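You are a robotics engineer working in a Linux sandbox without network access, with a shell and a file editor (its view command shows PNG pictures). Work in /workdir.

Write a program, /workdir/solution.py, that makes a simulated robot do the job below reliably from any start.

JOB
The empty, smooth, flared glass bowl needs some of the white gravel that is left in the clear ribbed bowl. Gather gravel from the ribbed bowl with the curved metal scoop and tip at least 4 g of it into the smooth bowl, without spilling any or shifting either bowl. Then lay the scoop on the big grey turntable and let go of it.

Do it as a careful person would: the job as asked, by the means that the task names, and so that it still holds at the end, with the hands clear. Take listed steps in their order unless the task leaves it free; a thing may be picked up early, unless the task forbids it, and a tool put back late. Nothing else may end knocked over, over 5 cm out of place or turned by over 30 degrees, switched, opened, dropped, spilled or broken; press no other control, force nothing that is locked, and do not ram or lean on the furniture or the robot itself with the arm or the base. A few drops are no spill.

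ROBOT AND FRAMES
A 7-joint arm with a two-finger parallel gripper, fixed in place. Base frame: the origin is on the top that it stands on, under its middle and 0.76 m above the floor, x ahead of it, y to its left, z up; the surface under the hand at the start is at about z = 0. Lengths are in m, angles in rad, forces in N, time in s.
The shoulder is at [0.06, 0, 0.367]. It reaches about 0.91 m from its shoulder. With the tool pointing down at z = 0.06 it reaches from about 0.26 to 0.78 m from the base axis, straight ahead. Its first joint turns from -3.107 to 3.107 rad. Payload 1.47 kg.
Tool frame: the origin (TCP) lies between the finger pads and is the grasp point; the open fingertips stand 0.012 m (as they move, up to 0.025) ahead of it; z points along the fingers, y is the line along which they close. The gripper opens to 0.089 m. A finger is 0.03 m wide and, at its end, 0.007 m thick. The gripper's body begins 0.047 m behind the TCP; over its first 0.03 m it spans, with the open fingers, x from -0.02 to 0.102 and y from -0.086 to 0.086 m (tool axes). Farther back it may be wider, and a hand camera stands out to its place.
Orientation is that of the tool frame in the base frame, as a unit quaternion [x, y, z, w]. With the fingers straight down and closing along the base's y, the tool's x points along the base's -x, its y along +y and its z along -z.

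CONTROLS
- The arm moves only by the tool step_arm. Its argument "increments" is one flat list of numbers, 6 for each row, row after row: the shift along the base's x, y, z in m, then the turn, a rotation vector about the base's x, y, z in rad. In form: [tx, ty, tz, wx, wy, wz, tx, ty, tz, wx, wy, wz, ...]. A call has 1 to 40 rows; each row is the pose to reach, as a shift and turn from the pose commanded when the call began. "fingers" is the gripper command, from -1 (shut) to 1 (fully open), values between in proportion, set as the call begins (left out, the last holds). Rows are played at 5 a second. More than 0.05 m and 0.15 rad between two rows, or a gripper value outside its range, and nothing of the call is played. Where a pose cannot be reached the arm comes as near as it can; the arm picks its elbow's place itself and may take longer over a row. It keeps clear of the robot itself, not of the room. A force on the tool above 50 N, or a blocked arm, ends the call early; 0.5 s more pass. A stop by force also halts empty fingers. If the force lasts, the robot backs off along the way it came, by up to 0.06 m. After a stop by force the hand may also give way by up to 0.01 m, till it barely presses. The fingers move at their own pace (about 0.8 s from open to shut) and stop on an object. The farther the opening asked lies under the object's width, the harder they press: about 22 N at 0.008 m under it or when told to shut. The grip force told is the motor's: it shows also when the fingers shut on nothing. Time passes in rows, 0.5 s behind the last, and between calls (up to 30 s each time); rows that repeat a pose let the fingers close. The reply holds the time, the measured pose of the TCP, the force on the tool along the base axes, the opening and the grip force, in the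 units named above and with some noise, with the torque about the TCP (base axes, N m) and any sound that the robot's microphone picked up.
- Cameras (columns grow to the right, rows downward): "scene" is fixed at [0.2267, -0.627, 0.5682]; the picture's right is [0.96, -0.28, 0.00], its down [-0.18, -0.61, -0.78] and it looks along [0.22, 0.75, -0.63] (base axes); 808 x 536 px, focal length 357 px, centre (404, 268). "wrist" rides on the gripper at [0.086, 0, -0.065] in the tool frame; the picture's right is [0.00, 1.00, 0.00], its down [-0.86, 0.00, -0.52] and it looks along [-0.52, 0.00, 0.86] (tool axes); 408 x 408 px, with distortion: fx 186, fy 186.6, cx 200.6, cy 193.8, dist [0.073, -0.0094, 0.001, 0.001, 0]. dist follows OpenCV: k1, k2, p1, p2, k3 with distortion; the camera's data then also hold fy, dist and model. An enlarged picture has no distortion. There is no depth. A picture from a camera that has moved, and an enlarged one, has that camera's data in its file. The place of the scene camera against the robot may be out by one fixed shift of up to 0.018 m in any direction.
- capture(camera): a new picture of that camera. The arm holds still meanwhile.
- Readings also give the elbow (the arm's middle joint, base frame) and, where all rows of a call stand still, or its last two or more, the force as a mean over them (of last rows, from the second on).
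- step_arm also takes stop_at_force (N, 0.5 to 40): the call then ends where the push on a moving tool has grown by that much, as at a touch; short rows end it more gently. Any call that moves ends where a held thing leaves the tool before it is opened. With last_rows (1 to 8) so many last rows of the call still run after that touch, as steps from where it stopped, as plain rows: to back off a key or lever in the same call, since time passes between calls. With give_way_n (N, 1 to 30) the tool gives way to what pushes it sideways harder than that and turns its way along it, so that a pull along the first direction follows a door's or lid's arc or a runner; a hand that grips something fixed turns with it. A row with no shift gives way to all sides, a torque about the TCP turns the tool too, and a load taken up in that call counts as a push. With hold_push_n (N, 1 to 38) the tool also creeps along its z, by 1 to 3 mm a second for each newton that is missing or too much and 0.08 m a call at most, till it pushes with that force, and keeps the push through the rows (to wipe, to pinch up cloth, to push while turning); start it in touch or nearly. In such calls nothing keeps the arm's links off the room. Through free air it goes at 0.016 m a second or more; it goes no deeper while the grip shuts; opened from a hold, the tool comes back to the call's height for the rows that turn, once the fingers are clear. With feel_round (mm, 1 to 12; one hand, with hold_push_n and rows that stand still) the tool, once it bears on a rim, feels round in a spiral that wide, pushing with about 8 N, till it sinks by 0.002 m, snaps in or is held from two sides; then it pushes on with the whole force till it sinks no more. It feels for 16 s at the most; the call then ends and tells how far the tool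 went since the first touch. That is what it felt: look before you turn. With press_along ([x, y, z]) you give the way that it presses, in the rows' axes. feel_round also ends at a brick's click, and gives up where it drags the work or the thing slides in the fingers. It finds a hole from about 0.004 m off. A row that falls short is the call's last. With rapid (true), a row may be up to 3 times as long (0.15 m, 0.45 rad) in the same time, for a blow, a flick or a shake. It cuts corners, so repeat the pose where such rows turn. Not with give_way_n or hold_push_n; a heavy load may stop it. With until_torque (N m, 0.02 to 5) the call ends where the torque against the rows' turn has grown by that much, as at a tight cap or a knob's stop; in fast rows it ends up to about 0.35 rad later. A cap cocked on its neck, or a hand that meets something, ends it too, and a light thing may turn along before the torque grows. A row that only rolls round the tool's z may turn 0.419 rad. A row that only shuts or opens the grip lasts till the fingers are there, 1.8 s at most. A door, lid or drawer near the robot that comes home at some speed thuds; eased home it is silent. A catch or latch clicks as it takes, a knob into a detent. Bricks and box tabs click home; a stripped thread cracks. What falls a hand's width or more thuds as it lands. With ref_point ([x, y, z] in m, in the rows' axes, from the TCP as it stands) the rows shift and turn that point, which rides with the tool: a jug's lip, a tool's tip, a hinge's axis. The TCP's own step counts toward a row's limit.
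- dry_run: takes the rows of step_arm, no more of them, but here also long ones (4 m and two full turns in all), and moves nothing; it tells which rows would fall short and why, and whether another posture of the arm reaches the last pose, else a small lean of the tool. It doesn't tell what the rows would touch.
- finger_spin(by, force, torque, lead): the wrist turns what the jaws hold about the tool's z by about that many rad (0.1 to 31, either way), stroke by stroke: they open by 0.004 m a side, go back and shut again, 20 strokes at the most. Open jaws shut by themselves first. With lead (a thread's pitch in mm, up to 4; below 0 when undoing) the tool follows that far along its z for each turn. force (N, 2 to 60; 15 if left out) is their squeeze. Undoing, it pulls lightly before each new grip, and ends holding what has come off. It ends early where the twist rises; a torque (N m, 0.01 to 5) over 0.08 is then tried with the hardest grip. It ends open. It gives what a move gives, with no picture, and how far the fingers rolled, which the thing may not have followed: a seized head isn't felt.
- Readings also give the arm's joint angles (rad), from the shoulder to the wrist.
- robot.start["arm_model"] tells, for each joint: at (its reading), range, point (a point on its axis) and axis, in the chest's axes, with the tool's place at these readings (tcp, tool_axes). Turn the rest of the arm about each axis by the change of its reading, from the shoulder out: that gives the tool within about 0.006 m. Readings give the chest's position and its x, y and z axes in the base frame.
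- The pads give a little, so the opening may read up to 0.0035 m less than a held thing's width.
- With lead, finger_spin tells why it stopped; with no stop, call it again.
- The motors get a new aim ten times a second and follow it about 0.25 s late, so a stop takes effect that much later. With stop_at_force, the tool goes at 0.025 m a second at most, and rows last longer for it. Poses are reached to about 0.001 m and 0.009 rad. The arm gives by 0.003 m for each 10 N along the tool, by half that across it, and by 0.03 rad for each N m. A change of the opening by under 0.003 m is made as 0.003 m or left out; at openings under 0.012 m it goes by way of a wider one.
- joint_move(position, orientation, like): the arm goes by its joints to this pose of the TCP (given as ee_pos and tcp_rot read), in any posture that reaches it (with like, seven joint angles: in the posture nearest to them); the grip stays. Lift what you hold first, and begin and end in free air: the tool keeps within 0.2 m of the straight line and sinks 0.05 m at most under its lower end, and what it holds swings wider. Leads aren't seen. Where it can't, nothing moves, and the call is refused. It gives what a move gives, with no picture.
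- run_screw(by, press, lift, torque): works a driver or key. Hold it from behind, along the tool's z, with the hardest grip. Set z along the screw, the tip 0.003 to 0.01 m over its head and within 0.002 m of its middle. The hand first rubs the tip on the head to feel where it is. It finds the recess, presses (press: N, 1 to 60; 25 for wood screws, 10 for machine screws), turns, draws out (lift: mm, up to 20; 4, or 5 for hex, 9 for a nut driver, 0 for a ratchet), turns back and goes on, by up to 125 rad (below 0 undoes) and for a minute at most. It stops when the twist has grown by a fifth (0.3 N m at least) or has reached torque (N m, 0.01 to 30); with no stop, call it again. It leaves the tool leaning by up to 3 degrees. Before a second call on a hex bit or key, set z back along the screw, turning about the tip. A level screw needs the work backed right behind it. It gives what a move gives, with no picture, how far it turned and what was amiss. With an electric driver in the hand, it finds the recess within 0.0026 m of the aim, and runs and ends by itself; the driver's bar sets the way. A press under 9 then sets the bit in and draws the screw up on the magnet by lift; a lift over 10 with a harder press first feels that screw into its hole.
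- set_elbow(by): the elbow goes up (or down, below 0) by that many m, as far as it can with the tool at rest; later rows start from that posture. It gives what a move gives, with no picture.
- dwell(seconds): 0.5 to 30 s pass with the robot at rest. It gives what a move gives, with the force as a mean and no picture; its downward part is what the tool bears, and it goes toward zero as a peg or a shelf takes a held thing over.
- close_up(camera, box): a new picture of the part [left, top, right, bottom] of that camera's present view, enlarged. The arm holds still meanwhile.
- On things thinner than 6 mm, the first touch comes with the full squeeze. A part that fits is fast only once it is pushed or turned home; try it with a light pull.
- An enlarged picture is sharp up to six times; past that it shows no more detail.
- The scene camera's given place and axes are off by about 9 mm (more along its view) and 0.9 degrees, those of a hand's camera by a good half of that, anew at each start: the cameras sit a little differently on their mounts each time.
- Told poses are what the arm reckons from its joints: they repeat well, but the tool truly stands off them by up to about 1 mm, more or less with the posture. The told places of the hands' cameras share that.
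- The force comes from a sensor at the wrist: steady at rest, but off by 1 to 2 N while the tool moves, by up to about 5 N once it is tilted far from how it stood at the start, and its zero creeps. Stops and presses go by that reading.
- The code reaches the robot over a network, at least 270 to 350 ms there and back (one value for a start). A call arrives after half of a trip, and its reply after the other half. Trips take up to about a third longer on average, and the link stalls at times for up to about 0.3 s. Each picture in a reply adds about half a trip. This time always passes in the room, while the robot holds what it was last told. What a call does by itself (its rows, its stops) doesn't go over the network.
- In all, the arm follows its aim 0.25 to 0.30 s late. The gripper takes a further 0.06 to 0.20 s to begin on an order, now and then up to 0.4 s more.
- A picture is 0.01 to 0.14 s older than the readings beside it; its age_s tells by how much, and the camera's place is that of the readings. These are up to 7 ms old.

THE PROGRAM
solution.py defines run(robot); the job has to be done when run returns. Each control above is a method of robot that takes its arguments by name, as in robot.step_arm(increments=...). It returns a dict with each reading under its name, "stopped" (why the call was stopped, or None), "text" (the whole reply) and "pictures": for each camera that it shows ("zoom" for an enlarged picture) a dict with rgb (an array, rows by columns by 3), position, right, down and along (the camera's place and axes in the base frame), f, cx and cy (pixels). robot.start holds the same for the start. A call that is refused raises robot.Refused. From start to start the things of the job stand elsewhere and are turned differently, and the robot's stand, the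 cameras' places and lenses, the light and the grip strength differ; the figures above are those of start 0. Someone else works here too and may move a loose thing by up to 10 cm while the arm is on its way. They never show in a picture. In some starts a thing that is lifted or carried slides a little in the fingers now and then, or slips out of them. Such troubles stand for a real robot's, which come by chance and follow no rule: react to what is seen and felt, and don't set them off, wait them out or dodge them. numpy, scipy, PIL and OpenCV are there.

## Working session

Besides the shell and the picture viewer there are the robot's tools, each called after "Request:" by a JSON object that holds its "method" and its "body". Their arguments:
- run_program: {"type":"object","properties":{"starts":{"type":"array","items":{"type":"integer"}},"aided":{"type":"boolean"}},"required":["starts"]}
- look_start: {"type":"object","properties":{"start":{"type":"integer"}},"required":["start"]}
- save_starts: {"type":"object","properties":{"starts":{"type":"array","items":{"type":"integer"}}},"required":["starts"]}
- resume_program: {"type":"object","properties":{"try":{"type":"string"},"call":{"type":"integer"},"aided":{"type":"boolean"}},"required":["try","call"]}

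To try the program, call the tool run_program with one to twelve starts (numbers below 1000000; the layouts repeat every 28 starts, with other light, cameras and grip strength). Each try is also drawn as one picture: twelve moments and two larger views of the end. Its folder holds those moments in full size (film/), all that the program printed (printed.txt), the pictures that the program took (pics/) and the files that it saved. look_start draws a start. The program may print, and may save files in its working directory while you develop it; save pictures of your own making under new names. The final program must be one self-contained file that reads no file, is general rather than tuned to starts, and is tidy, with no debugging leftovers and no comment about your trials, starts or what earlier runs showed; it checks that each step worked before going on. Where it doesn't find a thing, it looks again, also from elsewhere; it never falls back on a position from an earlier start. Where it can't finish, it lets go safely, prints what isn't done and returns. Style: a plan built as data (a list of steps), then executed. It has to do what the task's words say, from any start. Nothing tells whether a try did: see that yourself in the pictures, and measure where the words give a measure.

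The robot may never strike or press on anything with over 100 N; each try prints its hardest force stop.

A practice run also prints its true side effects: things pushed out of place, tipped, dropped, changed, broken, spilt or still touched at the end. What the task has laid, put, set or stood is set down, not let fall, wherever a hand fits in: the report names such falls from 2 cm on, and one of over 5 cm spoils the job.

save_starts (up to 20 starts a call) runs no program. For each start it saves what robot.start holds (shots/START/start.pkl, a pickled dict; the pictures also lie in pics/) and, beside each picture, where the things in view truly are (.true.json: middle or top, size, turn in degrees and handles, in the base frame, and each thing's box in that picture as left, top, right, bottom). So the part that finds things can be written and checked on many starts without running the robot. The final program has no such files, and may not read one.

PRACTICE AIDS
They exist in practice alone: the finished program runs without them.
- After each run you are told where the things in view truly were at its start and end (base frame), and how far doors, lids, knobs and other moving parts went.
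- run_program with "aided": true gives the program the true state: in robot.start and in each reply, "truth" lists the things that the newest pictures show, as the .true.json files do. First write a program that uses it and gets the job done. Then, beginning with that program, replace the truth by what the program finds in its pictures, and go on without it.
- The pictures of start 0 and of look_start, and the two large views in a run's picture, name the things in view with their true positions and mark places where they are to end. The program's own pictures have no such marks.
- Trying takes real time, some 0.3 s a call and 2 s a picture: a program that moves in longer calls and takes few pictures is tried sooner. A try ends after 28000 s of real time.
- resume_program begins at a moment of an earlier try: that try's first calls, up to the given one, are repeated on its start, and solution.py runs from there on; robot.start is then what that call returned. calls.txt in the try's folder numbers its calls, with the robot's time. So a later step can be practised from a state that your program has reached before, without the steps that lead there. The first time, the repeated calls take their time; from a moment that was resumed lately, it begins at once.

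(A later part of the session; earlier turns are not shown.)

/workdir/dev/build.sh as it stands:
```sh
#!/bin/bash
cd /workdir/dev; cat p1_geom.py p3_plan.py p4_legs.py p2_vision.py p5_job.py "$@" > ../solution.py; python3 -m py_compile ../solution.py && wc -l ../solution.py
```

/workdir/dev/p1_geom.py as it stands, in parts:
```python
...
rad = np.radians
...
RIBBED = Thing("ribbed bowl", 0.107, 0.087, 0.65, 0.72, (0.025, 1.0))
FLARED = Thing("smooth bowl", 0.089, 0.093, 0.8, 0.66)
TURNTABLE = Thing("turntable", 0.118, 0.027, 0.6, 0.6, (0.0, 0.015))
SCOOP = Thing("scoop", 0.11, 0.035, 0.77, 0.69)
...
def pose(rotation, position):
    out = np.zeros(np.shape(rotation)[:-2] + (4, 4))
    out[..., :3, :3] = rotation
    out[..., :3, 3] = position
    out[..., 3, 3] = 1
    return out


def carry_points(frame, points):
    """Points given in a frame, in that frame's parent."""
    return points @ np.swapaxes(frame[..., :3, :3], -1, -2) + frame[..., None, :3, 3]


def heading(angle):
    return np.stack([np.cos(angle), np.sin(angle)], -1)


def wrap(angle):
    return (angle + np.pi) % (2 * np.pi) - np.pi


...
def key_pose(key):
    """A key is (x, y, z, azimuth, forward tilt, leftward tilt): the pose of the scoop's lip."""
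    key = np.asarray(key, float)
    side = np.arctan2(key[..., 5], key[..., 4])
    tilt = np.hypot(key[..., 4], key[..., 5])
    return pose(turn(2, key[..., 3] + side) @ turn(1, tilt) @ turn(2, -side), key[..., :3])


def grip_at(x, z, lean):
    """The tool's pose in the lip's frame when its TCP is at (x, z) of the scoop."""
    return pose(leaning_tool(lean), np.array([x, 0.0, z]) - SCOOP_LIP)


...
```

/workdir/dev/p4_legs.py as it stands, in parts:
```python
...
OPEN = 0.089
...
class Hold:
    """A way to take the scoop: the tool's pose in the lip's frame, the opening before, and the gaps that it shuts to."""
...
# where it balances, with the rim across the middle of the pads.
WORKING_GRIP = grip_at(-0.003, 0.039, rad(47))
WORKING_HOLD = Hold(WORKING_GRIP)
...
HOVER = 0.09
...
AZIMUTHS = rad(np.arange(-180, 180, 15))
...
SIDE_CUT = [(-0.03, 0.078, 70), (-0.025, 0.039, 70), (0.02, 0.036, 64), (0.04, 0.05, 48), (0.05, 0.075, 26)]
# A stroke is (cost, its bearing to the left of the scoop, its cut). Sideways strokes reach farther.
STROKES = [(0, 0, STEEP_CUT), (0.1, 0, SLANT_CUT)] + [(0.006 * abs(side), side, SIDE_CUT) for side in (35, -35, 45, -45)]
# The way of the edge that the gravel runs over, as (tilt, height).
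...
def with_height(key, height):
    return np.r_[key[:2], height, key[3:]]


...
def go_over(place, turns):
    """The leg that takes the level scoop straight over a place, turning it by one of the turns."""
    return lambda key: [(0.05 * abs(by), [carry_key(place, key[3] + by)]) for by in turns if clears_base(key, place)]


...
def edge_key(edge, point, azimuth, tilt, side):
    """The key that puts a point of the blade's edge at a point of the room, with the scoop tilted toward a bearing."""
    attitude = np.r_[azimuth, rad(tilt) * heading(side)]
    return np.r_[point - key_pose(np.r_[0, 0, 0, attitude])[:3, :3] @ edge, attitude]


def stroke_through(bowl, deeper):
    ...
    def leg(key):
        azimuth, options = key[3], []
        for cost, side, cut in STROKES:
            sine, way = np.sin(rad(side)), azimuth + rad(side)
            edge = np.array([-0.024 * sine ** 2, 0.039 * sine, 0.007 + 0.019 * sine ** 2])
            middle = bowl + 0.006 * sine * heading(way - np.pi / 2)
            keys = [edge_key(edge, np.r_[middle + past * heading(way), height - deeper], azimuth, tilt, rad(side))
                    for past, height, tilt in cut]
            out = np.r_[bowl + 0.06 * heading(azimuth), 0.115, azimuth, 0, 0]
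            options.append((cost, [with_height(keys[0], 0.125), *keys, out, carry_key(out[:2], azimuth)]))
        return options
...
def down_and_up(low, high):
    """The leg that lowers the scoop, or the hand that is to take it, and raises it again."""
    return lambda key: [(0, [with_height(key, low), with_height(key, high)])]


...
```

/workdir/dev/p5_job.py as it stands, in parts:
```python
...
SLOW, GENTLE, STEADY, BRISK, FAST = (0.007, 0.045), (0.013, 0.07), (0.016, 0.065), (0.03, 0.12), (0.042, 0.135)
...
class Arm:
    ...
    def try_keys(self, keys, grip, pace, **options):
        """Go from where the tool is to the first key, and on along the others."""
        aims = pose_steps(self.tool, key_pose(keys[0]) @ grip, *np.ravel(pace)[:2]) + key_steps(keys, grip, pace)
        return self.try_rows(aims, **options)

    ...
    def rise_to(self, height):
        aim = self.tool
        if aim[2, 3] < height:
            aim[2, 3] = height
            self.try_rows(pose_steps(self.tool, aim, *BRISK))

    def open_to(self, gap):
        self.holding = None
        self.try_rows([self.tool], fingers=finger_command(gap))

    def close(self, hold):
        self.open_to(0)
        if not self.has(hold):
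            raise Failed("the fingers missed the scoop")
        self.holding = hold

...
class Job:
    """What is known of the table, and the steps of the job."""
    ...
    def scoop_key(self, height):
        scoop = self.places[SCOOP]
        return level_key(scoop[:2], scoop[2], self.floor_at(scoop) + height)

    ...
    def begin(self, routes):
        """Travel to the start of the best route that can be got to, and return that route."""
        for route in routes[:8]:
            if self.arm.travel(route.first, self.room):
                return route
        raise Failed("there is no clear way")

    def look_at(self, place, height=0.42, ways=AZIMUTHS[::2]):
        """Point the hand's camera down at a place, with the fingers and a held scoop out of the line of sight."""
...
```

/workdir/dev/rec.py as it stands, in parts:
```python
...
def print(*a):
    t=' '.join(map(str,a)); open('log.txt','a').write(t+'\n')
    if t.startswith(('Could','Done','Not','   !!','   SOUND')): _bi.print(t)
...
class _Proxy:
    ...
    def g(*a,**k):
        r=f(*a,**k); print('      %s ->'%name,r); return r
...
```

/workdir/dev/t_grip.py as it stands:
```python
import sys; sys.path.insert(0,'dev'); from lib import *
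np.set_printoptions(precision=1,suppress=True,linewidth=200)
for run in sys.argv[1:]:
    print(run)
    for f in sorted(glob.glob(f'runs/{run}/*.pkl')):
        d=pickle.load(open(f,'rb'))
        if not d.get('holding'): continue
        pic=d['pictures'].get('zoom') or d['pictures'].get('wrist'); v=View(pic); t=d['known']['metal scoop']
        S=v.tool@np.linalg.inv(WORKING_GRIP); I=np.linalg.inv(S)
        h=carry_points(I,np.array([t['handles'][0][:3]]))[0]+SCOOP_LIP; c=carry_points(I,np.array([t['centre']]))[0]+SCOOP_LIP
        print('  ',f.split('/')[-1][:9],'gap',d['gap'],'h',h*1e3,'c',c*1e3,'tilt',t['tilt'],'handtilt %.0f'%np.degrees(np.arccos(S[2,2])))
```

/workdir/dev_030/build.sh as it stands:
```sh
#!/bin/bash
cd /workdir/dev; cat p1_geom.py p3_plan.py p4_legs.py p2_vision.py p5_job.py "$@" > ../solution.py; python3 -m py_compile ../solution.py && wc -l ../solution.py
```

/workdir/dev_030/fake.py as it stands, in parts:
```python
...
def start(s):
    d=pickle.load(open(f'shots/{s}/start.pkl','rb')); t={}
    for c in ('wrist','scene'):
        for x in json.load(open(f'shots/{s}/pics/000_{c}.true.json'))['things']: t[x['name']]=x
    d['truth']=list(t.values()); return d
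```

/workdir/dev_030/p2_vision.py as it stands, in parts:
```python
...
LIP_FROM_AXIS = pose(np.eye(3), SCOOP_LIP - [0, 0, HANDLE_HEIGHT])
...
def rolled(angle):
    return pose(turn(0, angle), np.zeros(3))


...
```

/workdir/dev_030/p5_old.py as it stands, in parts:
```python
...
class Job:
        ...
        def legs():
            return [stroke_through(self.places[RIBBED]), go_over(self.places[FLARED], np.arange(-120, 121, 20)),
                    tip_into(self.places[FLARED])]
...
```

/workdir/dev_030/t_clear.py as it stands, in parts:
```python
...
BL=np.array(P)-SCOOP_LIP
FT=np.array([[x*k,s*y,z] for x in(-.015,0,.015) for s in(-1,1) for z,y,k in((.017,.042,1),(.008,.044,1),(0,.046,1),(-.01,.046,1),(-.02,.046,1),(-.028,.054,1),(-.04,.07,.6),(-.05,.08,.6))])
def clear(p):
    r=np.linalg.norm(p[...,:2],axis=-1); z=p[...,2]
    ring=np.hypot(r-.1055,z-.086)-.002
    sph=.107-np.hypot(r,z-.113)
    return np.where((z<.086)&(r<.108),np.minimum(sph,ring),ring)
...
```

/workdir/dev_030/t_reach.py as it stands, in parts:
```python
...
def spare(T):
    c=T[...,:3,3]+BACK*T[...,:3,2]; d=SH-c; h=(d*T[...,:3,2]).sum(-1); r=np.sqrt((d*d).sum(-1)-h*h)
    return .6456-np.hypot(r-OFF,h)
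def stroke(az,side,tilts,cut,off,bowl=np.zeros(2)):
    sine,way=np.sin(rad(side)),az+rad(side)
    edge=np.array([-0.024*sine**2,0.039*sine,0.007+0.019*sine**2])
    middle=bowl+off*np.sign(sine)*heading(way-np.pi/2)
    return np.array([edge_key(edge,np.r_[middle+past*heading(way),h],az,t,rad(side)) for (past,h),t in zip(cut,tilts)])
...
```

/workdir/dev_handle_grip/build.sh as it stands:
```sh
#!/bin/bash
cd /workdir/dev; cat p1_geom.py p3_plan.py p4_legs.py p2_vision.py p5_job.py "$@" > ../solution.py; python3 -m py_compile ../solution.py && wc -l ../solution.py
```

```bash
cd /workdir; cat dev/t_clear.py | head -30; cat > /tmp/r.py <<'E'
import sys; sys.path.insert(0,'dev'); import t_reach, t_clear; from t_reach import *
bowl=np.array([.815,.417]); B=np.r_[bowl,0]
def G(lean,z,roll):
    W=grip_at(-.003,z,rad(lean)); rise=0.026*max(abs(np.sin(rad(roll)))-.16,0)
    ax=np.linalg.inv(LIP_FROM_AXIS@W)@pose(np.eye(3),[0,0,rise])@rolled(rad(roll)); return np.linalg.inv(ax@LIP_FROM_AXIS)
def show(lean,z,side,cut,off,roll=-10):
    best=None; tl=[c[2] for c in cut]; cu=[c[:2] for c in cut]
    for az in rad(np.arange(-60,30,5)):
        keys=stroke(az,side,tl,cu,off,bowl); s=spare(key_pose(keys)@G(lean,z,roll))
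        if best is None or s.min()>best[0]: best=(s.min(),az,s,keys)
    _,az,s,keys=best
    ks=np.concatenate([np.linspace(a,b,2,endpoint=False) for a,b in zip(keys,keys[1:])]+[keys[-1:]]); T=key_pose(ks)
    print(lean,z,side,off,'az',round(np.degrees(az)),'spare',(s*1e3).round().astype(int),'r+10 %d'%(spare(key_pose(keys)@G(lean,z,10)).min()*1e3),'blade %d'%(clear(carry_points(T,BL)-B).min()*1e3),'finger',[int(clear(carry_points(T@G(lean,z,r),FT)-B).min()*1e3) for r in(-18,-10,10,18)])
for lean,z in((47,.026),(47,.039),(52,.039),(55,.039)):
    for side,off in((-45,.004),(-45,-.006),(-55,.005)): show(lean,z,side,SIDE_CUT,off)
E
python3 /tmp/r.py
```

```text
import sys; sys.path.insert(0,'dev')
exec(''.join(open(f'dev/{n}.py').read() for n in ('p1_geom','p3_plan','p4_legs','p2_vision')))
rimx=[-0.02,0.03,0.06,0.08,0.094,0.1075,0.1107]; rimy=[.0353,.037,.0373,.0363,.031,.012,0]; rimz=np.array([.008,.0103,.0066,-.0007,-.0074,-.014,-.018])+.025
P=[]
for x in np.r_[np.arange(-.02,.08,.005),np.arange(.08,.1108,.002)]:
    w,h=np.interp(x,rimx,rimy),np.interp(x,rimx,rimz); zb=np.interp(x,[-.02,.08,.1107],[0,0.001,.007])
    for a in np.linspace(-1,1,21):
        y=w*np.sin(a*np.pi/2); f=(1-np.sqrt(1-(y/.0375)**2))/max(1-np.sqrt(1-(w/.0375)**2),1e-6); P.append([x,y,zb+(h-zb)*f])
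BL=np.array(P)-SCOOP_LIP
FT=np.array([[x*k,s*y,z] for x in(-.015,0,.015) for s in(-1,1) for z,y,k in((.017,.042,1),(.008,.044,1),(0,.046,1),(-.01,.046,1),(-.02,.046,1),(-.028,.054,1),(-.04,.07,.6),(-.05,.08,.6))])
def clear(p):
    r=np.linalg.norm(p[...,:2],axis=-1); z=p[...,2]
    ring=np.hypot(r-.1055,z-.086)-.002
    sph=.107-np.hypot(r,z-.113)
    return np.where((z<.086)&(r<.108),np.minimum(sph,ring),ring)
def grip_of(roll,left=0):
    return np.linalg.inv(axis_in_tool(np.array([[0,.002*np.sign(roll),rad(-1.5),0,rad(roll)]]))[0]@rolled(-rad(left))@LIP_FROM_AXIS)
def report(keys,rolls,n=3):
    for i in range(2,len(keys)-2):
        out=[]
        for t in np.arange(n)/n:
            T=key_pose(keys[i]+(keys[i+1]-keys[i])*t); p=carry_points(T,BL); c=clear(p); j=c.argmin(); f=[clear(carry_points(T@grip_of(r),FT)).min()*1e3 for r in rolls]
            out.append('%3d(x%4d y%3d) z%3d f%s'%(c[j]*1e3,BL[j,0]*1e3,BL[j,1]*1e3,p[:,2].min()*1e3,' '.join('%3d'%x for x in f)))
        print(i,' | '.join(out))
if __name__=='__main__':
    for cost,keys in stroke_through(np.zeros(2),0)(np.zeros(6)):
        print(np.degrees(keys[1][4:]).round()); 
        if keys[1][5]>=0: report(np.vstack([np.zeros(6),keys]),(-18,-11,11,18))
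47 0.026 -45 0.004 az -20 spare [36 30 31 33 27] r+10 -7 blade 23 finger [4, 7, 11, 11]
47 0.026 -45 -0.006 az -20 spare [46 40 41 43 37] r+10 2 blade 21 finger [4, 2, 4, 3]
47 0.026 -55 0.005 az -10 spare [51 43 44 48 46] r+10 21 blade 14 finger [-3, -2, 4, 5]
47 0.039 -45 0.004 az -20 spare [39 33 33 36 31] r+10 -7 blade 23 finger [8, 14, 20, 21]
47 0.039 -45 -0.006 az -20 spare [49 43 43 46 41] r+10 2 blade 21 finger [5, 7, 13, 13]
47 0.039 -55 0.005 az -15 spare [55 48 52 53 47] r+10 15 blade 14 finger [-3, 0, 11, 12]
52 0.039 -45 0.004 az -20 spare [44 38 39 41 34] r+10 0 blade 23 finger [10, 14, 21, 22]
52 0.039 -45 -0.006 az -20 spare [54 48 49 51 44] r+10 9 blade 21 finger [5, 7, 13, 14]
52 0.039 -55 0.005 az -10 spare [59 51 52 55 54] r+10 29 blade 14 finger [-3, 0, 11, 12]
55 0.039 -45 0.004 az -15 spare [45 39 37 42 41] r+10 12 blade 23 finger [10, 14, 21, 22]
55 0.039 -45 -0.006 az -15 spare [55 49 47 52 51] r+10 22 blade 21 finger [5, 8, 14, 14]
55 0.039 -55 0.005 az -10 spare [62 54 55 57 55] r+10 33 blade 14 finger [-4, 1, 10, 12]
```

```bash
cd /workdir/dev && python3 - <<'E'
s=open('p4_legs.py').read()
s=s.replace("grip_at(-0.003, 0.039, rad(47))","grip_at(-0.003, 0.039, rad(54))")
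s=s.replace('''            middle = bowl + 0.006 * sine * heading(way - np.pi / 2)
            keys = [edge_key(edge, np.r_[middle + past''','''            keys = [edge_key(edge, np.r_[bowl + past''')
s=s.replace("for side in (35, -35, 45, -45)]","for side in (35, -35, 47, -47)]")
open('p4_legs.py','w').write(s)
E
cd /workdir; export OMP_NUM_THREADS=1 OPENBLAS_NUM_THREADS=1; (python3 dev/t_sim.py 10 0 1 2 3 4 5 6 7 9 11 12 13 14 17 > /tmp/a.txt 2>&1 & (python3 dev/t_sim.py -10 15 16 17 18 19 20 21 22 23 24 25 26 27; python3 dev/t_sim.py 18 17; python3 dev/t_sim.py -18 17) > /tmp/b.txt 2>&1; wait); cat /tmp/a.txt /tmp/b.txt | sed -E 's/ [0-9]+s\(\+[0-9]+\)//g; s/ cpu.*//; s/ w[0-9.]+//g'
```

```text
 0 r 10 | take 1.03j2 | brin 0.65 | gath 0.65 | tip 0.65 | lay_ 0.35j3 | held 47
 1 r 10 | take 0.36j3 | brin 0.41 | gath 0.62 | tip 0.95 | lay_ 0.83 | held 43
 2 r 10 | take 0.84j3 | brin 0.97 | gath 0.97 | tip 1.00 | lay_ 0.44 w-0.02 | held 45
 3 r 10 | take 1.12j4 | brin 0.95 | gath 0.96 | tip 1.00 | lay_ 0.38j3 | held 46
 4 r 10 | take 1.06j3 | brin 1.04j6 | gath 1.00 | tip 1.00 | lay_ 0.90 | held 52
 5 r 10 | take 0.74j4 | brin 1.00 | gath 1.00 | tip 1.00 | lay_ 0.97 | held 43
 6 r 10 | pres 1.47j3 | take 1.17j2 | brin 0.79 | gath 0.81 | tip 1.00 | lay_ 0.54 | held 43
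 7 r 10 | take 0.81j3 | brin 1.00 | gath 1.00 | tip 1.00 | lay_ 1.00 | held 43
 9 r 10 | pres 1.49j4 | take 1.09j2 | brin 0.76 | gath 0.85 | tip 1.00 | lay_ 1.03j3 | held 46
11 r 10 | pres 1.36j3 | take 0.59j4 | brin 0.93 | gath 1.00 | tip 1.00 | lay_ 0.37 | held 43
12 r 10 | pres 0.98j1 | take 1.12j2 | brin 0.90 | gath 0.93 | tip 0.76 | lay_ 0.75 | held 42
13 r 10 | take 0.68j3 | brin 1.12j5 | gath 1.00 | tip 1.00 | lay_ 1.00 | held 50
14 r 10 | pres 1.49j1 | take 0.67j5 | brin 0.78 | gath 0.77 | tip 0.81 | lay_ 0.38j3 | held 46
17 r 10 | take 0.85j3 | brin 0.51 | gath 0.51 | tip 1.00 | lay_ 1.49j4 | held 48
15 r-10 | take 0.90j3 | brin 1.00 | gath 1.00 | tip 0.99 | lay_ 0.70 | held 43
16 r-10 | take 0.64j3 | brin 0.99 | gath 0.99 | tip 1.00 | lay_ 1.00 | held 43
17 r-10 | take 0.85j3 | brin 0.87 | gath 0.87 | tip 1.00 | lay_ 1.00 | held 44
18 r-10 | take 0.54j3 | brin 0.55 | gath 0.99 | tip 0.98 | lay_ 0.55 w-0.13 | held 44
19 r-10 | take 0.77j4 | brin 0.39 | gath 0.39 | tip 0.66 | lay_ 0.65j4 | held 48
20 r-10 | take 0.89j4 | brin 0.96 | gath 0.96 | tip 0.93 | lay_ 0.44 | held 43
21 r-10 | pres 1.23j2 | take 0.59j3 | brin 1.09j4 | gath 1.00 | tip 1.00 | lay_ 1.00 | held 48
22 r-10 | take 1.01j3 | brin 1.00 | gath 1.00 | tip 1.00 | lay_ 1.00 | held 45
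23 r-10 | take 1.10j3 | brin 0.98 | gath 0.98 | tip 0.98 | lay_ 0.56 | held 44
24 r-10 | take 0.62j4 | brin 0.55 | gath 0.52 | tip 0.53 | lay_ 1.00 | held 46
25 r-10 | pres 1.48j1 | take 1.01j3 | brin 1.00 | gath 1.00 | tip 1.00 | lay_ 0.82 | held 45
26 r-10 | pres 1.14j2 | take 1.09j3 | brin 0.99 | gath 0.98 | tip 1.00 | lay_ 0.47 | held 44
27 r-10 | take 0.49j4 | brin 1.35j6 | gath 1.00 | tip 1.00 | lay_ 1.00 | held 53
17 r 18 | take 0.85j3 | brin 0.56 | gath 0.56 | tip 0.75 | lay_ 1.00 | held 45
17 r-18 | take 0.85j3 | brin 0.47 | gath 0.74 | tip 1.00 | lay_ 1.00 | held 44
```

```bash
cd /workdir/dev && ./build.sh rec.py
```

```text
1453 ../solution.py
```

Request:
{"method": "run_program", "body": {"starts": [57,70,72,71,56,73], "aided": true}}

```text
start 57: the program ran to its end; ended at 359 s after 149 calls; force stops 0; side effects: none; picture: runs/034_start57/film.png
truly, at the start (base frame, m): metal scoop middle [0.492, -0.02, 0.021], turned 8.0 degrees; ribbed bowl middle [0.083, 0.37, 0.044], turned 101.0 degrees; flared bowl middle [0.399, 0.251, 0.047], turned -65.0 degrees; turntable top [0.742, 0.278, 0.027], turned 0.0 degrees
truly, at the end (base frame, m): metal scoop middle [0.111, 0.31, 0.086], turned -46.0 degrees; ribbed bowl middle [0.083, 0.37, 0.044], turned 101.0 degrees; flared bowl middle [0.399, 0.252, 0.047], turned -65.0 degrees; turntable top [0.742, 0.278, 0.027], turned 0.0 degrees; black can trigger middle [0.139, 0.64, 0.201], turned to -0.0 degrees (shut 0.0, open 17.0); gold can trigger middle [0.266, 0.69, 0.201], turned to -0.0 degrees (shut 0.0, open 17.0); black spray paint can middle [0.17, 0.64, 0.114], turned 0.0 degrees; gold spray paint can middle [0.29, 0.71, 0.114], turned 40.0 degrees; small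 clay pot middle [0.06, 0.705, 0.04], turned 0.0 degrees
truly, parts that move: gold can trigger turns from 0 (shut) to 17 (open) degrees: -0 at the start, -0 to -0 on the way, -0 at the end; loaded glue stick slides from 0 (shut) to 100 (open) mm: 30 at the start, 30 to 30 on the way, 30 at the end; wire stand turns from 0 (shut) to 60 (open) degrees: -0 at the start, -0 to -0 on the way, -0 at the end; turntable plate turns from 0 (shut) to 360 (open) degrees: 0 at the start, 0 to 0 on the way, 0 at the end; black can trigger turns from 0 (shut) to 17 (open) degrees: -0 at the start, -0 to -0 on the way, -0 at the end; glue gun trigger turns from 0 (shut) to 18 (open) degrees: -0 at the start, -0 to -0 on the way, -0 at the end
   SOUND ['heard: thud']
Could not bring the scoop to the ribbed bowl: the scoop has left the fingers.
Could not gather gravel from the ribbed bowl: the scoop has left the fingers.
Could not take the scoop: there is no clear way.
Could not find the things: not seen: scoop.
Could not find the things: not seen: scoop.
Not done: only about 0 g of gravel were seen in the smooth bowl.
Not done: the scoop has not been seen to lie on the turntable.

start 70: the program ran to its end; ended at 491 s after 215 calls; force stops 0; side effects: small ball was pushed out of place; small ball was pushed out of place; picture: runs/034_start70/film.png
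truly, at the start (base frame, m): metal scoop middle [0.621, 0.001, 0.021], turned 5.0 degrees; ribbed bowl middle [0.197, 0.343, 0.044], turned 95.0 degrees; flared bowl middle [0.468, 0.362, 0.047], turned -128.0 degrees; turntable top [0.842, 0.278, 0.027], turned 0.0 degrees; sheet of paper middle [0.64, 0.489, 0.003], its own corners [[0.518, 0.452, 0.016], [0.622, 0.361, 0.001], [0.765, 0.523, 0.001], [0.662, 0.613, 0.018]], 100% lying open; wire stand middle [0.679, 0.494, 0.015], turned to -0.0 degrees (shut 0.0, open 60.0); turntable plate middle [0.842, 0.278, 0.022], turned to 0.0 degrees (shut 0.0, open 360.0); loaded glue stick middle [0.716, 0.532, 0.092], slid to 0.03 (shut 0.0, open 0.1); glue gun middle [0.697, 0.513, 0.031], turned 45.0 degrees; glue gun trigger middle [0.699, 0.515, 0.038], turned to -0.0 degrees (shut 0.0, open 18.0)
truly, at the end (base frame, m): metal scoop middle [0.247, 0.302, 0.084], turned -34.0 degrees; ribbed bowl middle [0.197, 0.343, 0.044], turned 95.0 degrees; flared bowl middle [0.468, 0.362, 0.047], turned -128.0 degrees; turntable top [0.842, 0.278, 0.027], turned 0.0 degrees; black can trigger middle [0.239, 0.64, 0.201], turned to -0.0 degrees (shut 0.0, open 17.0); gold can trigger middle [0.366, 0.69, 0.201], turned to -0.0 degrees (shut 0.0, open 17.0); black spray paint can middle [0.27, 0.64, 0.114], turned 0.0 degrees; gold spray paint can middle [0.39, 0.71, 0.114], turned 40.0 degrees; paint remover bottle trigger middle [-0.134, 0.687, 0.225], turned to -0.0 degrees (shut 0.0, open 20.0); small clay pot middle [0.16, 0.705, 0.04], turned 0.0 degrees
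truly, parts that move: wire stand turns from 0 (shut) to 60 (open) degrees: -0 at the start, -0 to -0 on the way, -0 at the end; turntable plate turns from 0 (shut) to 360 (open) degrees: 0 at the start, 0 to 0 on the way, 0 at the end; loaded glue stick slides from 0 (shut) to 100 (open) mm: 30 at the start, 30 to 30 on the way, 30 at the end; glue gun trigger turns from 0 (shut) to 18 (open) degrees: -0 at the start, -0 to -0 on the way, -0 at the end; black can trigger turns from 0 (shut) to 17 (open) degrees: -0 at the start, -0 to -0 on the way, -0 at the end; gold can trigger turns from 0 (shut) to 17 (open) degrees: -0 at the start, -0 to -0 on the way, -0 at the end; paint remover bottle trigger turns from 0 (shut) to 20 (open) degrees: -0 at the start, -0 to -0 on the way, -0 at the end
Could not gather gravel from the ribbed bowl: the scoop has left the fingers.
Could not take the scoop: the scoop has left the fingers.
Could not take the scoop: the scoop sits badly in the fingers.
Could not take the scoop: the scoop has left the fingers.
Could not take the scoop: the scoop has left the fingers.
Could not gather gravel from the ribbed bowl: the scoop has left the fingers.
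Could not find the things: not seen: scoop.
Could not find the things: not seen: scoop.
Not done: only about 0 g of gravel were seen in the smooth bowl.
Not done: the scoop has not been seen to lie on the turntable.

start 72: the program ran to its end; ended at 289 s after 113 calls; force stops 0; side effects: none; picture: runs/034_start72/film.png
truly, at the start (base frame, m): metal scoop middle [0.453, -0.007, 0.021], turned 6.0 degrees; ribbed bowl middle [0.09, 0.334, 0.044], turned 144.0 degrees; flared bowl middle [0.404, 0.247, 0.047], turned 11.0 degrees; turntable top [0.742, 0.278, 0.027], turned 0.0 degrees; turntable plate middle [0.742, 0.278, 0.022], turned to 0.0 degrees (shut 0.0, open 360.0); sheet of paper middle [0.54, 0.489, 0.003], its own corners [[0.418, 0.452, 0.016], [0.522, 0.361, 0.001], [0.665, 0.523, 0.001], [0.562, 0.613, 0.018]], 100% lying open; wire stand middle [0.579, 0.494, 0.015], turned to -0.0 degrees (shut 0.0, open 60.0); loaded glue stick middle [0.616, 0.532, 0.092], slid to 0.03 (shut 0.0, open 0.1); glue gun middle [0.597, 0.513, 0.031], turned 45.0 degrees; glue gun trigger middle [0.599, 0.515, 0.038], turned to -0.0 degrees (shut 0.0, open 18.0)
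truly, at the end (base frame, m): metal scoop middle [0.17, 0.284, 0.105], turned -34.0 degrees; ribbed bowl middle [0.09, 0.334, 0.044], turned 144.0 degrees; flared bowl middle [0.404, 0.247, 0.047], turned 11.0 degrees; turntable top [0.742, 0.278, 0.027], turned 0.0 degrees; black can trigger middle [0.139, 0.64, 0.201], turned to -0.0 degrees (shut 0.0, open 17.0); gold can trigger middle [0.266, 0.69, 0.201], turned to -0.0 degrees (shut 0.0, open 17.0); black spray paint can middle [0.17, 0.64, 0.114], turned 0.0 degrees; paint remover bottle trigger middle [-0.234, 0.687, 0.225], turned to -0.0 degrees (shut 0.0, open 20.0); gold spray paint can middle [0.29, 0.71, 0.114], turned 40.0 degrees; small clay pot middle [0.06, 0.705, 0.04], turned 0.0 degrees
truly, parts that move: turntable plate turns from 0 (shut) to 360 (open) degrees: 0 at the start, 0 to 0 on the way, 0 at the end; wire stand turns from 0 (shut) to 60 (open) degrees: -0 at the start, -0 to -0 on the way, -0 at the end; loaded glue stick slides from 0 (shut) to 100 (open) mm: 30 at the start, 30 to 30 on the way, 30 at the end; glue gun trigger turns from 0 (shut) to 18 (open) degrees: -0 at the start, -0 to -0 on the way, -0 at the end; gold can trigger turns from 0 (shut) to 17 (open) degrees: -0 at the start, -0 to -0 on the way, -0 at the end; black can trigger turns from 0 (shut) to 17 (open) degrees: -0 at the start, -0 to -0 on the way, -0 at the end; paint remover bottle trigger turns from 0 (shut) to 20 (open) degrees: -0 at the start, -0 to -0 on the way, -0 at the end
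Could not gather gravel from the ribbed bowl: the scoop has left the fingers.
Could not find the things: not seen: scoop.
Could not find the things: not seen: scoop.
Not done: only about 0 g of gravel were seen in the smooth bowl.
Not done: the scoop has not been seen to lie on the turntable.

start 71: the program ran to its end; ended at 424 s after 177 calls; force stops 0; side effects: small ball was pushed out of place; picture: runs/034_start71/film.png
truly, at the start (base frame, m): metal scoop middle [0.485, 0.051, 0.021], turned -66.0 degrees; ribbed bowl middle [0.173, 0.322, 0.044], turned 14.0 degrees; flared bowl middle [0.46, 0.29, 0.047], turned 0.0 degrees; turntable top [0.792, 0.278, 0.027], turned 0.0 degrees; black spray paint can middle [0.22, 0.64, 0.114], turned 0.0 degrees; bag of wooden balls middle [-0.134, 0.322, 0.007], its own corners [[-0.092, 0.253, 0.006], [-0.054, 0.317, 0.004], [-0.175, 0.39, 0.007], [-0.213, 0.326, 0.008]], 96% lying open; gold spray paint can middle [0.34, 0.71, 0.114], turned 40.0 degrees; small clay pot middle [0.11, 0.705, 0.04], turned 0.0 degrees
truly, at the end (base frame, m): metal scoop middle [0.475, 0.249, 0.085], turned -72.0 degrees; ribbed bowl middle [0.173, 0.322, 0.044], turned 14.0 degrees; flared bowl middle [0.461, 0.292, 0.047], turned 0.0 degrees; turntable top [0.792, 0.278, 0.027], turned 0.0 degrees; black can trigger middle [0.189, 0.64, 0.201], turned to -0.0 degrees (shut 0.0, open 17.0); gold can trigger middle [0.316, 0.69, 0.201], turned to -0.0 degrees (shut 0.0, open 17.0); black spray paint can middle [0.22, 0.64, 0.114], turned 0.0 degrees; paint remover bottle trigger middle [-0.184, 0.687, 0.225], turned to -0.0 degrees (shut 0.0, open 20.0); gold spray paint can middle [0.34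, 0.71, 0.114], turned 40.0 degrees; small clay pot middle [0.11, 0.705, 0.04], turned 0.0 degrees
truly, parts that move: gold can trigger turns from 0 (shut) to 17 (open) degrees: -0 at the start, -0 to -0 on the way, -0 at the end; loaded glue stick slides from 0 (shut) to 100 (open) mm: 30 at the start, 30 to 30 on the way, 30 at the end; wire stand turns from 0 (shut) to 60 (open) degrees: -0 at the start, -0 to -0 on the way, -0 at the end; glue gun trigger turns from 0 (shut) to 18 (open) degrees: -0 at the start, -0 to -0 on the way, -0 at the end; turntable plate turns from 0 (shut) to 360 (open) degrees: 0 at the start, 0 to 0 on the way, 0 at the end; black can trigger turns from 0 (shut) to 17 (open) degrees: -0 at the start, -0 to -0 on the way, -0 at the end; paint remover bottle trigger turns from 0 (shut) to 20 (open) degrees: -0 at the start, -0 to -0 on the way, -0 at the end
Could not gather gravel from the ribbed bowl: the scoop has left the fingers.
Could not tip the gravel into the smooth bowl: the scoop has left the fingers.
Could not find the things: not seen: scoop.
Could not find the things: not seen: scoop.
Not done: only about 0 g of gravel were seen in the smooth bowl.
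Not done: the scoop has not been seen to lie on the turntable.

start 56: the program ran to its end; ended at 516 s after 201 calls; force stops 0; side effects: scoop was dropped, not set down; picture: runs/034_start56/film.png
truly, at the start (base frame, m): metal scoop middle [0.796, -0.006, 0.021], turned -162.0 degrees; ribbed bowl middle [0.325, 0.26, 0.044], turned 5.0 degrees; flared bowl middle [0.597, 0.283, 0.047], turned 32.0 degrees; turntable top [0.842, 0.278, 0.027], turned 0.0 degrees
truly, at the end (base frame, m): ribbed bowl middle [0.325, 0.26, 0.044], turned 5.0 degrees; flared bowl middle [0.597, 0.283, 0.047], turned 32.0 degrees; turntable top [0.842, 0.278, 0.027], turned 0.0 degrees; black can trigger middle [0.239, 0.64, 0.201], turned to -0.0 degrees (shut 0.0, open 17.0); gold can trigger middle [0.366, 0.69, 0.201], turned to -0.0 degrees (shut 0.0, open 17.0); black spray paint can middle [0.27, 0.64, 0.114], turned 0.0 degrees; gold spray paint can middle [0.39, 0.71, 0.114], turned 40.0 degrees; small clay pot middle [0.16, 0.705, 0.04], turned 0.0 degrees
truly, parts that move: turntable plate turns from 0 (shut) to 360 (open) degrees: 0 at the start, 0 to 0 on the way, 0 at the end; wire stand turns from 0 (shut) to 60 (open) degrees: -0 at the start, -0 to -0 on the way, -0 at the end; loaded glue stick slides from 0 (shut) to 100 (open) mm: 30 at the start, 30 to 30 on the way, 30 at the end; gold can trigger turns from 0 (shut) to 17 (open) degrees: -0 at the start, -0 to -0 on the way, -0 at the end; black can trigger turns from 0 (shut) to 17 (open) degrees: -0 at the start, -0 to -0 on the way, -0 at the end; paint remover bottle trigger turns from 0 (shut) to 20 (open) degrees: -0 at the start, -0 to -0 on the way, -0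 at the end
Could not take the scoop: the scoop has left the fingers.
   SOUND ['heard: thud']
Could not bring the scoop to the ribbed bowl: the scoop has left the fingers.
Could not gather gravel from the ribbed bowl: the scoop has slid in the fingers.
   SOUND ['heard: thud']
Could not put the scoop back, to take it anew: the scoop has left the fingers.
Could not take the scoop: the scoop has moved.
Could not take the scoop: the scoop sits badly in the fingers.
Could not find the things: not seen: scoop.
Could not find the things: not seen: scoop.
Not done: only about 0 g of gravel were seen in the smooth bowl.
Not done: the scoop has not been seen to lie on the turntable.

start 73: the program ran to its end; ended at 131 s after 57 calls; force stops 0; side effects: none; picture: runs/034_start73/film.png
truly, at the start (base frame, m): metal scoop middle [0.281, 0.345, 0.021], turned 67.0 degrees; ribbed bowl middle [0.815, 0.417, 0.044], turned 143.0 degrees; flared bowl middle [0.633, 0.22, 0.047], turned -6.0 degrees; turntable top [0.414, 0.021, 0.027], turned -135.0 degrees
truly, at the end (base frame, m): metal scoop middle [0.411, 0.025, 0.047], turned 107.0 degrees; ribbed bowl middle [0.815, 0.417, 0.044], turned 143.0 degrees; flared bowl middle [0.633, 0.22, 0.047], turned -6.0 degrees; turntable top [0.414, 0.021, 0.027], turned -136.0 degrees; turntable plate middle [0.414, 0.021, 0.022], turned to -0.7 degrees (shut 0.0, open 360.0); loaded glue stick middle [0.683, -0.069, 0.092], slid to 0.03 (shut 0.0, open 0.1); glue gun middle [0.683, -0.042, 0.031], turned -90.0 degrees; glue gun trigger middle [0.683, -0.045, 0.038], turned to -0.0 degrees (shut 0.0, open 18.0); wire stand middle [0.683, -0.016, 0.015], turned to -0.0 degrees (shut 0.0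, open 60.0); round wooden plaque middle [0.212, -0.071, 0.006], turned -115.0 degrees; sheet of paper middle [0.706, 0.015, 0.003], its own corners [[0.766, 0.127, 0.016], [0.629, 0.118, 0.001], [0.642, -0.097, 0.001], [0.779, -0.089, 0.018]], 100% lying open; outlet switch middle [0.256, -0.2, 0.039], turned to 14.0 degrees (shut -14.0, open 14.0); glue gun plug middle [0.311, -0.254, 0.041], turned -135.0 degrees; glue gun cord middle [0.549, -0.233, 0.011]
truly, parts that move: loaded glue stick slides from 0 (shut) to 100 (open) mm: 30 at the start, 30 to 30 on the way, 30 at the end; desk fan vanes turns from 0 (shut) to 180 (open) degrees: 0 at the start, 0 to 0 on the way, 0 at the end; turntable plate turns from 0 (shut) to 360 (open) degrees: 0 at the start, -0.7 to 0 on the way, -0.7 at the end; wire stand turns from 0 (shut) to 60 (open) degrees: -0 at the start, -0 to -0 on the way, -0 at the end; glue gun trigger turns from 0 (shut) to 18 (open) degrees: -0 at the start, -0 to -0 on the way, -0 at the end; outlet switch turns from -14 (shut) to 14 (open) degrees: 14 at the start, 14 to 14 on the way, 14 at the end
Could not take the scoop: there is no clear way.
Done: about 20 g of gravel show in the smooth bowl, and the scoop lies on the turntable.
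```

```bash
cd /workdir; python3 dev/t_grip.py 034_start57 034_start70 034_start72 034_start71 034_start56 034_start73 2>/dev/null | cut -c1-110; for s in 57 70 72 71 56; do grep -h "stop:" runs/034_start$s/log.txt | cut -c1-110; echo; done
```

```text
034_start57
   011_takes gap 0.0736 h [-66.6  -0.4  25. ] c [-1.7  0.2 20.9] tilt 1 handtilt 0
   018_takes gap 0.0736 h [-66.6  -0.2  22.7] c [-1.2  0.5 19.6] tilt 0 handtilt nan
   019_bring gap 0.0736 h [-67.4  -0.3  23.3] c [-1.7  0.1 19.4] tilt 11 handtilt 11
034_start70
   013_takes gap 0.0732 h [-64.   -2.3  24.4] c [ 1.2 -1.4 20.7] tilt 0 handtilt nan
   014_bring gap 0.0732 h [-63.9  -2.2  24.1] c [ 1.4 -0.8 20.9] tilt 10 handtilt 10
   021_takes gap 0.0732 h [-66.3   0.1  24.6] c [-0.9  2.9 21.6] tilt 20 handtilt 0
   026_takes gap 0.0699 h [-65.8  -5.3  23.1] c [-0.6 -2.9 19.9] tilt 10 handtilt 0
   031_takes gap 0.0728 h [-64.5  -4.2  24.6] c [ 0.1 -1.3 20.7] tilt 0 handtilt nan
   036_takes gap 0.0709 h [-64.7  -5.2  22.9] c [ 0.8 -2.5 19.9] tilt 8 handtilt 0
   041_takes gap 0.0732 h [-65.3  -0.1  24.4] c [ 0.2 -0.5 20.5] tilt 0 handtilt 0
   042_bring gap 0.0732 h [-65.7   0.1  24.6] c [-0.1 -1.1 20.6] tilt 10 handtilt 10
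034_start72
   011_takes gap 0.0734 h [-66.2  -0.6  25.1] c [-0.9 -0.8 20.8] tilt 1 handtilt nan
   012_bring gap 0.0716 h [-67.2  -3.2  23.2] c [-1.3 -1.  18.3] tilt 6 handtilt 11
034_start71
   011_takes gap 0.0733 h [-67.5  -1.   25.3] c [-2.2 -0.3 21.1] tilt 0 handtilt 1
   012_bring gap 0.0723 h [-66.9  -4.2  25.6] c [-1.  -1.1 21.5] tilt 8 handtilt 11
   022_takes gap 0.0733 h [-66.3  -1.   22.6] c [-1.1 -0.1 19.6] tilt 1 handtilt 0
   023_bring gap 0.0733 h [-66.9  -1.1  23.7] c [-1.8 -0.9 19.6] tilt 11 handtilt 11
   024_gathe gap 0.0733 h [-67.4   0.1  27.5] c [-2.5 -0.8 20.2] tilt 11 handtilt 13
   025_tip.p gap 0.0707 h [-66.2  -4.4  26.1] c [-1.5 -2.  17.9] tilt 37 handtilt 29
034_start56
   009_takes gap 0.0733 h [-67.4  -4.6  25.3] c [-2.1 -1.5 20.7] tilt 0 handtilt 1
   014_takes gap 0.0736 h [-68.4  -2.1  24.6] c [-3.7  2.3 20.4] tilt 21 handtilt 1
   019_takes gap 0.0736 h [-68.4  -1.   25.2] c [-3.2 -0.6 21.3] tilt 0 handtilt nan
   020_bring gap 0.0705 h [-69.   -4.   19.2] c [-3.3 -1.6 15.8] tilt 4 handtilt 12
   046_takes gap 0.058 h [-67.1  -1.5   7.1] c [-1.3 -1.   9. ] tilt 169 handtilt nan
034_start73
   016_takes gap 0.0731 h [-67.3  -4.1  24.4] c [-1.5 -1.4 20.5] tilt 0 handtilt 0
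   017_bring gap 0.0731 h [-66.4  -3.3  24.5] c [-1.3  0.5 20.4] tilt 10 handtilt 10
   018_gathe gap 0.0728 h [-66.6  -2.7  28.1] c [-1.6  0.2 20.8] tilt 9 handtilt 10
   019_tip.p gap 0.0728 h [-66.6  -3.5  28.1] c [-1.2 -0.4 20.9] tilt 33 handtilt 31
   020_tip.p gap 0.0728 h [-66.8  -2.8  28.5] c [-1.8 -0.3 22.1] tilt 117 handtilt 115
   021_laysc gap 0.0728 h [-67.3  -3.   27.3] c [-2.2 -0.  20.6] tilt 3 handtilt 1
   stop: row 10: the held thing left the tool; t [-0.2, -0.1, 0.2] z 0.1849 scoopz 0.021 t 57.0
   stop: row 13: the held thing left the tool; t [-1.1, 1.6, 0.3] z 0.1237 scoopz 0.094 t 127.3

   stop: row 8: the held thing left the tool; th [0.1, 0.2, 0.9] z 0.147 scoopz 0.058 t 91.4
   stop: row 6: the held thing left the tool; th [-1.6, 0.0, -0.6] z 0.1238 scoopz 0.021 t 145.8
   stop: row 6: the held thing left the tool; th [-1.5, -0.1, -1.2] z 0.122 scoopz 0.022 t 206.8
   stop: row 3: the held thing left the tool; th [-1.2, 0.6, -0.3] z 0.069 scoopz 0.021 t 235.7
   stop: row 14: the held thing left the tool; t [-0.7, 1.2, 1.7] z 0.1402 scoopz 0.085 t 281.0

   stop: row 1: the held thing left the tool; th [0.5, 0.2, 0.1] z 0.1436 scoopz 0.106 t 65.6

   stop: row 9: the held thing left the tool; th [-0.1, 0.1, -0.5] z 0.1437 scoopz 0.064 t 61.8
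   stop: row 5: the held thing left the tool; th [0.3, -0.6, 1.2] z 0.1925 scoopz 0.085 t 160.9

   stop: row 6: the held thing left the tool; th [0.0, -0.3, -0.3] z 0.1165 scoopz 0.021 t 40.4
   stop: row 14: the held thing left the tool; t [-0.7, 0.0, -0.4] z 0.1835 scoopz 0.02 t 80.0
   stop: row 12: the held thing left the tool; t [-0.1, -0.3, 0.1] z 0.1729 scoopz 0.015 t 123.5
```

```bash
cd /workdir/dev && sed -i 's/grip_at(-0.003, 0.039, rad(54))/grip_at(-0.003, 0.026, rad(47))/' p4_legs.py && cat > x_grip.py <<'E'


# ---- experiment: how long does a grip last
GRIPS=[(-.003,.030,47),(.008,.027,47),(-.003,.033,47),(-.003,.026,47)]
def _truth(r,name): return next((t for t in r['truth'] if t['name']==name),None)
def _place(t):
    az=wrap(rad(t['yaw'])+np.pi); return np.r_[np.array(t['handles'][0][:2])+0.0655*heading(az),az]
def run(robot):
    job=Job(robot); arm=job.arm; N={RIBBED:'ribbed bowl',FLARED:'flared bowl',TURNTABLE:'turntable'}
    for th,n in N.items():
        t=_truth(robot.start,n); job.places[th]=np.array(t.get('centre',t.get('top'))[:2])
    job.places[SCOOP]=_place(_truth(robot.start,'metal scoop')); job.sought=set(); spot=np.array([.55,-.02])
    todo=list(GRIPS); k=int(robot.start['pictures']['wrist']['f']*1000)%len(todo); todo=todo[k:]+todo[:k]; n=0
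    while todo and n<10:
        n+=1; g=todo[0]; G=grip_at(g[0],g[1],rad(g[2])); hold=Hold(G); seq=[]; calls=0
        tilt=lambda key:[(0,[np.r_[key[:2],.13,key[3],0,0],np.r_[key[:2],.03,key[3],rad(80),0]])]
        routes=job.routes(G,[down_and_up(0,.13),go_over(spot,AZIMUTHS),tilt],[job.scoop_key(HOVER)],tries=100)
        if not routes: print('no route'); return
        r=job.begin(routes)
        try:
            arm.try_keys([job.scoop_key(.05),job.scoop_key(0)],G,STEADY); arm.close(hold); seq=[arm.reading['finger_gap']]
            arm.try_keys([with_height(job.scoop_key(0),.13)],G,STEADY); calls=1
            arm.try_keys(r.legs[1],G,FAST); a,b=r.legs[2][1:]
            for i in range(30):
                gap=arm.reading['finger_gap']; calls+=1
                if abs(gap-seq[-1])>.0005: seq.append(gap)
                arm.try_keys([a,b] if i%2==0 else [b,a],G,BRISK)
            arm.try_keys([a,with_height(a,-.004)],G,STEADY,stop_at_force=3); end='held'
        except Failed as e: end='lost'
        if calls>1: todo.pop(0)
        print(g,end,'calls',calls,' '.join('%.0f'%(x*1e4) for x in seq))
        arm.open_to(OPEN); arm.rise_to(.3); job.look_at(spot if calls>1 else job.places[SCOOP],.48)
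        t=_truth(robot.capture(camera='wrist'),'metal scoop')
        if t is None or t['tilt']>30 or t['centre'][2]>.03: print('lies',t and (t['tilt'],t['centre'])); return
        job.places[SCOOP]=_place(t)
E
./build.sh x_grip.py
```

```text
1417 ../solution.py
```

Request:
{"method": "run_program", "body": {"starts": [57,72,71,56], "aided": true}}

```text
start 57: the program ran to its end; ended at 174 s after 68 calls; force stops 0; side effects: scoop was dropped, not set down; picture: runs/035_start57/film.png
truly, at the start (base frame, m): metal scoop middle [0.492, -0.02, 0.021], turned 8.0 degrees; ribbed bowl middle [0.083, 0.37, 0.044], turned 101.0 degrees; flared bowl middle [0.399, 0.251, 0.047], turned -65.0 degrees; turntable top [0.742, 0.278, 0.027], turned 0.0 degrees
truly, at the end (base frame, m): metal scoop middle [0.67, 0.112, 0.015], turned 110.0 degrees; ribbed bowl middle [0.083, 0.37, 0.044], turned 101.0 degrees; flared bowl middle [0.399, 0.251, 0.047], turned -65.0 degrees; turntable top [0.743, 0.279, 0.027], turned 3.0 degrees
truly, parts that move: turntable plate turns from 0 (shut) to 360 (open) degrees: 0 at the start, 0 to 3.7 on the way, 2.8 at the end; wire stand turns from 0 (shut) to 60 (open) degrees: -0 at the start, -0 to -0 on the way, -0 at the end; loaded glue stick slides from 0 (shut) to 100 (open) mm: 30 at the start, 30 to 30 on the way, 30 at the end
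(-0.003, 0.03, 47) lost calls 11 732 712
(0.008, 0.027, 47) lost calls 13 736 725 712 701 688 660 655 616
(-0.003, 0.033, 47) lost calls 0 732
(-0.003, 0.033, 47) lost calls 7 736 725
lies (169, [0.67, 0.112, 0.015])

start 72: the program ran to its end; ended at 138 s after 62 calls; force stops 0; side effects: scoop was dropped, not set down; picture: runs/035_start72/film.png
truly, at the start (base frame, m): metal scoop middle [0.453, -0.007, 0.021], turned 6.0 degrees; ribbed bowl middle [0.09, 0.334, 0.044], turned 144.0 degrees; flared bowl middle [0.404, 0.247, 0.047], turned 11.0 degrees; turntable top [0.742, 0.278, 0.027], turned 0.0 degrees; turntable plate middle [0.742, 0.278, 0.022], turned to 0.0 degrees (shut 0.0, open 360.0); sheet of paper middle [0.54, 0.489, 0.003], its own corners [[0.418, 0.452, 0.016], [0.522, 0.361, 0.001], [0.665, 0.523, 0.001], [0.562, 0.613, 0.018]], 100% lying open; wire stand middle [0.579, 0.494, 0.015], turned to -0.0 degrees (shut 0.0, open 60.0); loaded glue stick middle [0.616, 0.532, 0.092], slid to 0.03 (shut 0.0, open 0.1); glue gun middle [0.597, 0.513, 0.031], turned 45.0 degrees; glue gun trigger middle [0.599, 0.515, 0.038], turned to -0.0 degrees (shut 0.0, open 18.0)
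truly, at the end (base frame, m): metal scoop middle [0.632, 0.066, 0.021], turned 50.0 degrees; ribbed bowl middle [0.09, 0.334, 0.044], turned 144.0 degrees; flared bowl middle [0.404, 0.247, 0.047], turned 11.0 degrees; turntable top [0.742, 0.278, 0.027], turned 0.0 degrees
truly, parts that move: turntable plate turns from 0 (shut) to 360 (open) degrees: 0 at the start, 0 to 0 on the way, 0 at the end; wire stand turns from 0 (shut) to 60 (open) degrees: -0 at the start, -0 to -0 on the way, -0 at the end; loaded glue stick slides from 0 (shut) to 100 (open) mm: 30 at the start, 30 to 30 on the way, 30 at the end; glue gun trigger turns from 0 (shut) to 18 (open) degrees: -0 at the start, -0 to -0 on the way, -0 at the end
(-0.003, 0.03, 47) lost calls 7 731 724 713 706
(0.008, 0.027, 47) lost calls 0 734
(0.008, 0.027, 47) lost calls 0 734
(0.008, 0.027, 47) lost calls 0 734
(0.008, 0.027, 47) lost calls 8 734 724 713 698
no route

start 71: the program ran to its end; ended at 153 s after 80 calls; force stops 0; side effects: scoop on the floor; picture: runs/035_start71/film.png
truly, at the start (base frame, m): metal scoop middle [0.485, 0.051, 0.021], turned -66.0 degrees; ribbed bowl middle [0.173, 0.322, 0.044], turned 14.0 degrees; flared bowl middle [0.46, 0.29, 0.047], turned 0.0 degrees; turntable top [0.792, 0.278, 0.027], turned 0.0 degrees; black spray paint can middle [0.22, 0.64, 0.114], turned 0.0 degrees; bag of wooden balls middle [-0.134, 0.322, 0.007], its own corners [[-0.092, 0.253, 0.006], [-0.054, 0.317, 0.004], [-0.175, 0.39, 0.007], [-0.213, 0.326, 0.008]], 96% lying open; gold spray paint can middle [0.34, 0.71, 0.114], turned 40.0 degrees; small clay pot middle [0.11, 0.705, 0.04], turned 0.0 degrees
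truly, at the end (base frame, m): ribbed bowl middle [0.173, 0.322, 0.044], turned 14.0 degrees; flared bowl middle [0.46, 0.29, 0.047], turned 0.0 degrees; turntable top [0.792, 0.278, 0.027], turned 0.0 degrees
truly, parts that move: wire stand turns from 0 (shut) to 60 (open) degrees: -0 at the start, -0 to -0 on the way, -0 at the end; glue gun trigger turns from 0 (shut) to 18 (open) degrees: -0 at the start, -0 to -0 on the way, -0 at the end; loaded glue stick slides from 0 (shut) to 100 (open) mm: 30 at the start, 30 to 30 on the way, 30 at the end; turntable plate turns from 0 (shut) to 360 (open) degrees: 0 at the start, 0 to 0 on the way, 0 at the end
(-0.003, 0.03, 47) lost calls 0 733
(-0.003, 0.03, 47) lost calls 3 728 707 697
(0.008, 0.027, 47) lost calls 0 
(0.008, 0.027, 47) lost calls 0 
(0.008, 0.027, 47) lost calls 0 
(0.008, 0.027, 47) lost calls 0 
(0.008, 0.027, 47) lost calls 0 
(0.008, 0.027, 47) lost calls 0 
(0.008, 0.027, 47) lost calls 0 
(0.008, 0.027, 47) lost calls 0

start 56: the program ran to its end; ended at 56 s after 20 calls; force stops 0; side effects: scoop on the floor; picture: runs/035_start56/film.png
truly, at the start (base frame, m): metal scoop middle [0.796, -0.006, 0.021], turned -162.0 degrees; ribbed bowl middle [0.325, 0.26, 0.044], turned 5.0 degrees; flared bowl middle [0.597, 0.283, 0.047], turned 32.0 degrees; turntable top [0.842, 0.278, 0.027], turned 0.0 degrees
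truly, at the end (base frame, m): ribbed bowl middle [0.325, 0.26, 0.044], turned 5.0 degrees; flared bowl middle [0.597, 0.283, 0.047], turned 32.0 degrees; turntable top [0.842, 0.278, 0.027], turned 0.0 degrees
truly, parts that move: turntable plate turns from 0 (shut) to 360 (open) degrees: 0 at the start, 0 to 0 on the way, 0 at the end
(-0.003, 0.03, 47) lost calls 10 733 720 712 699 689
no route
```

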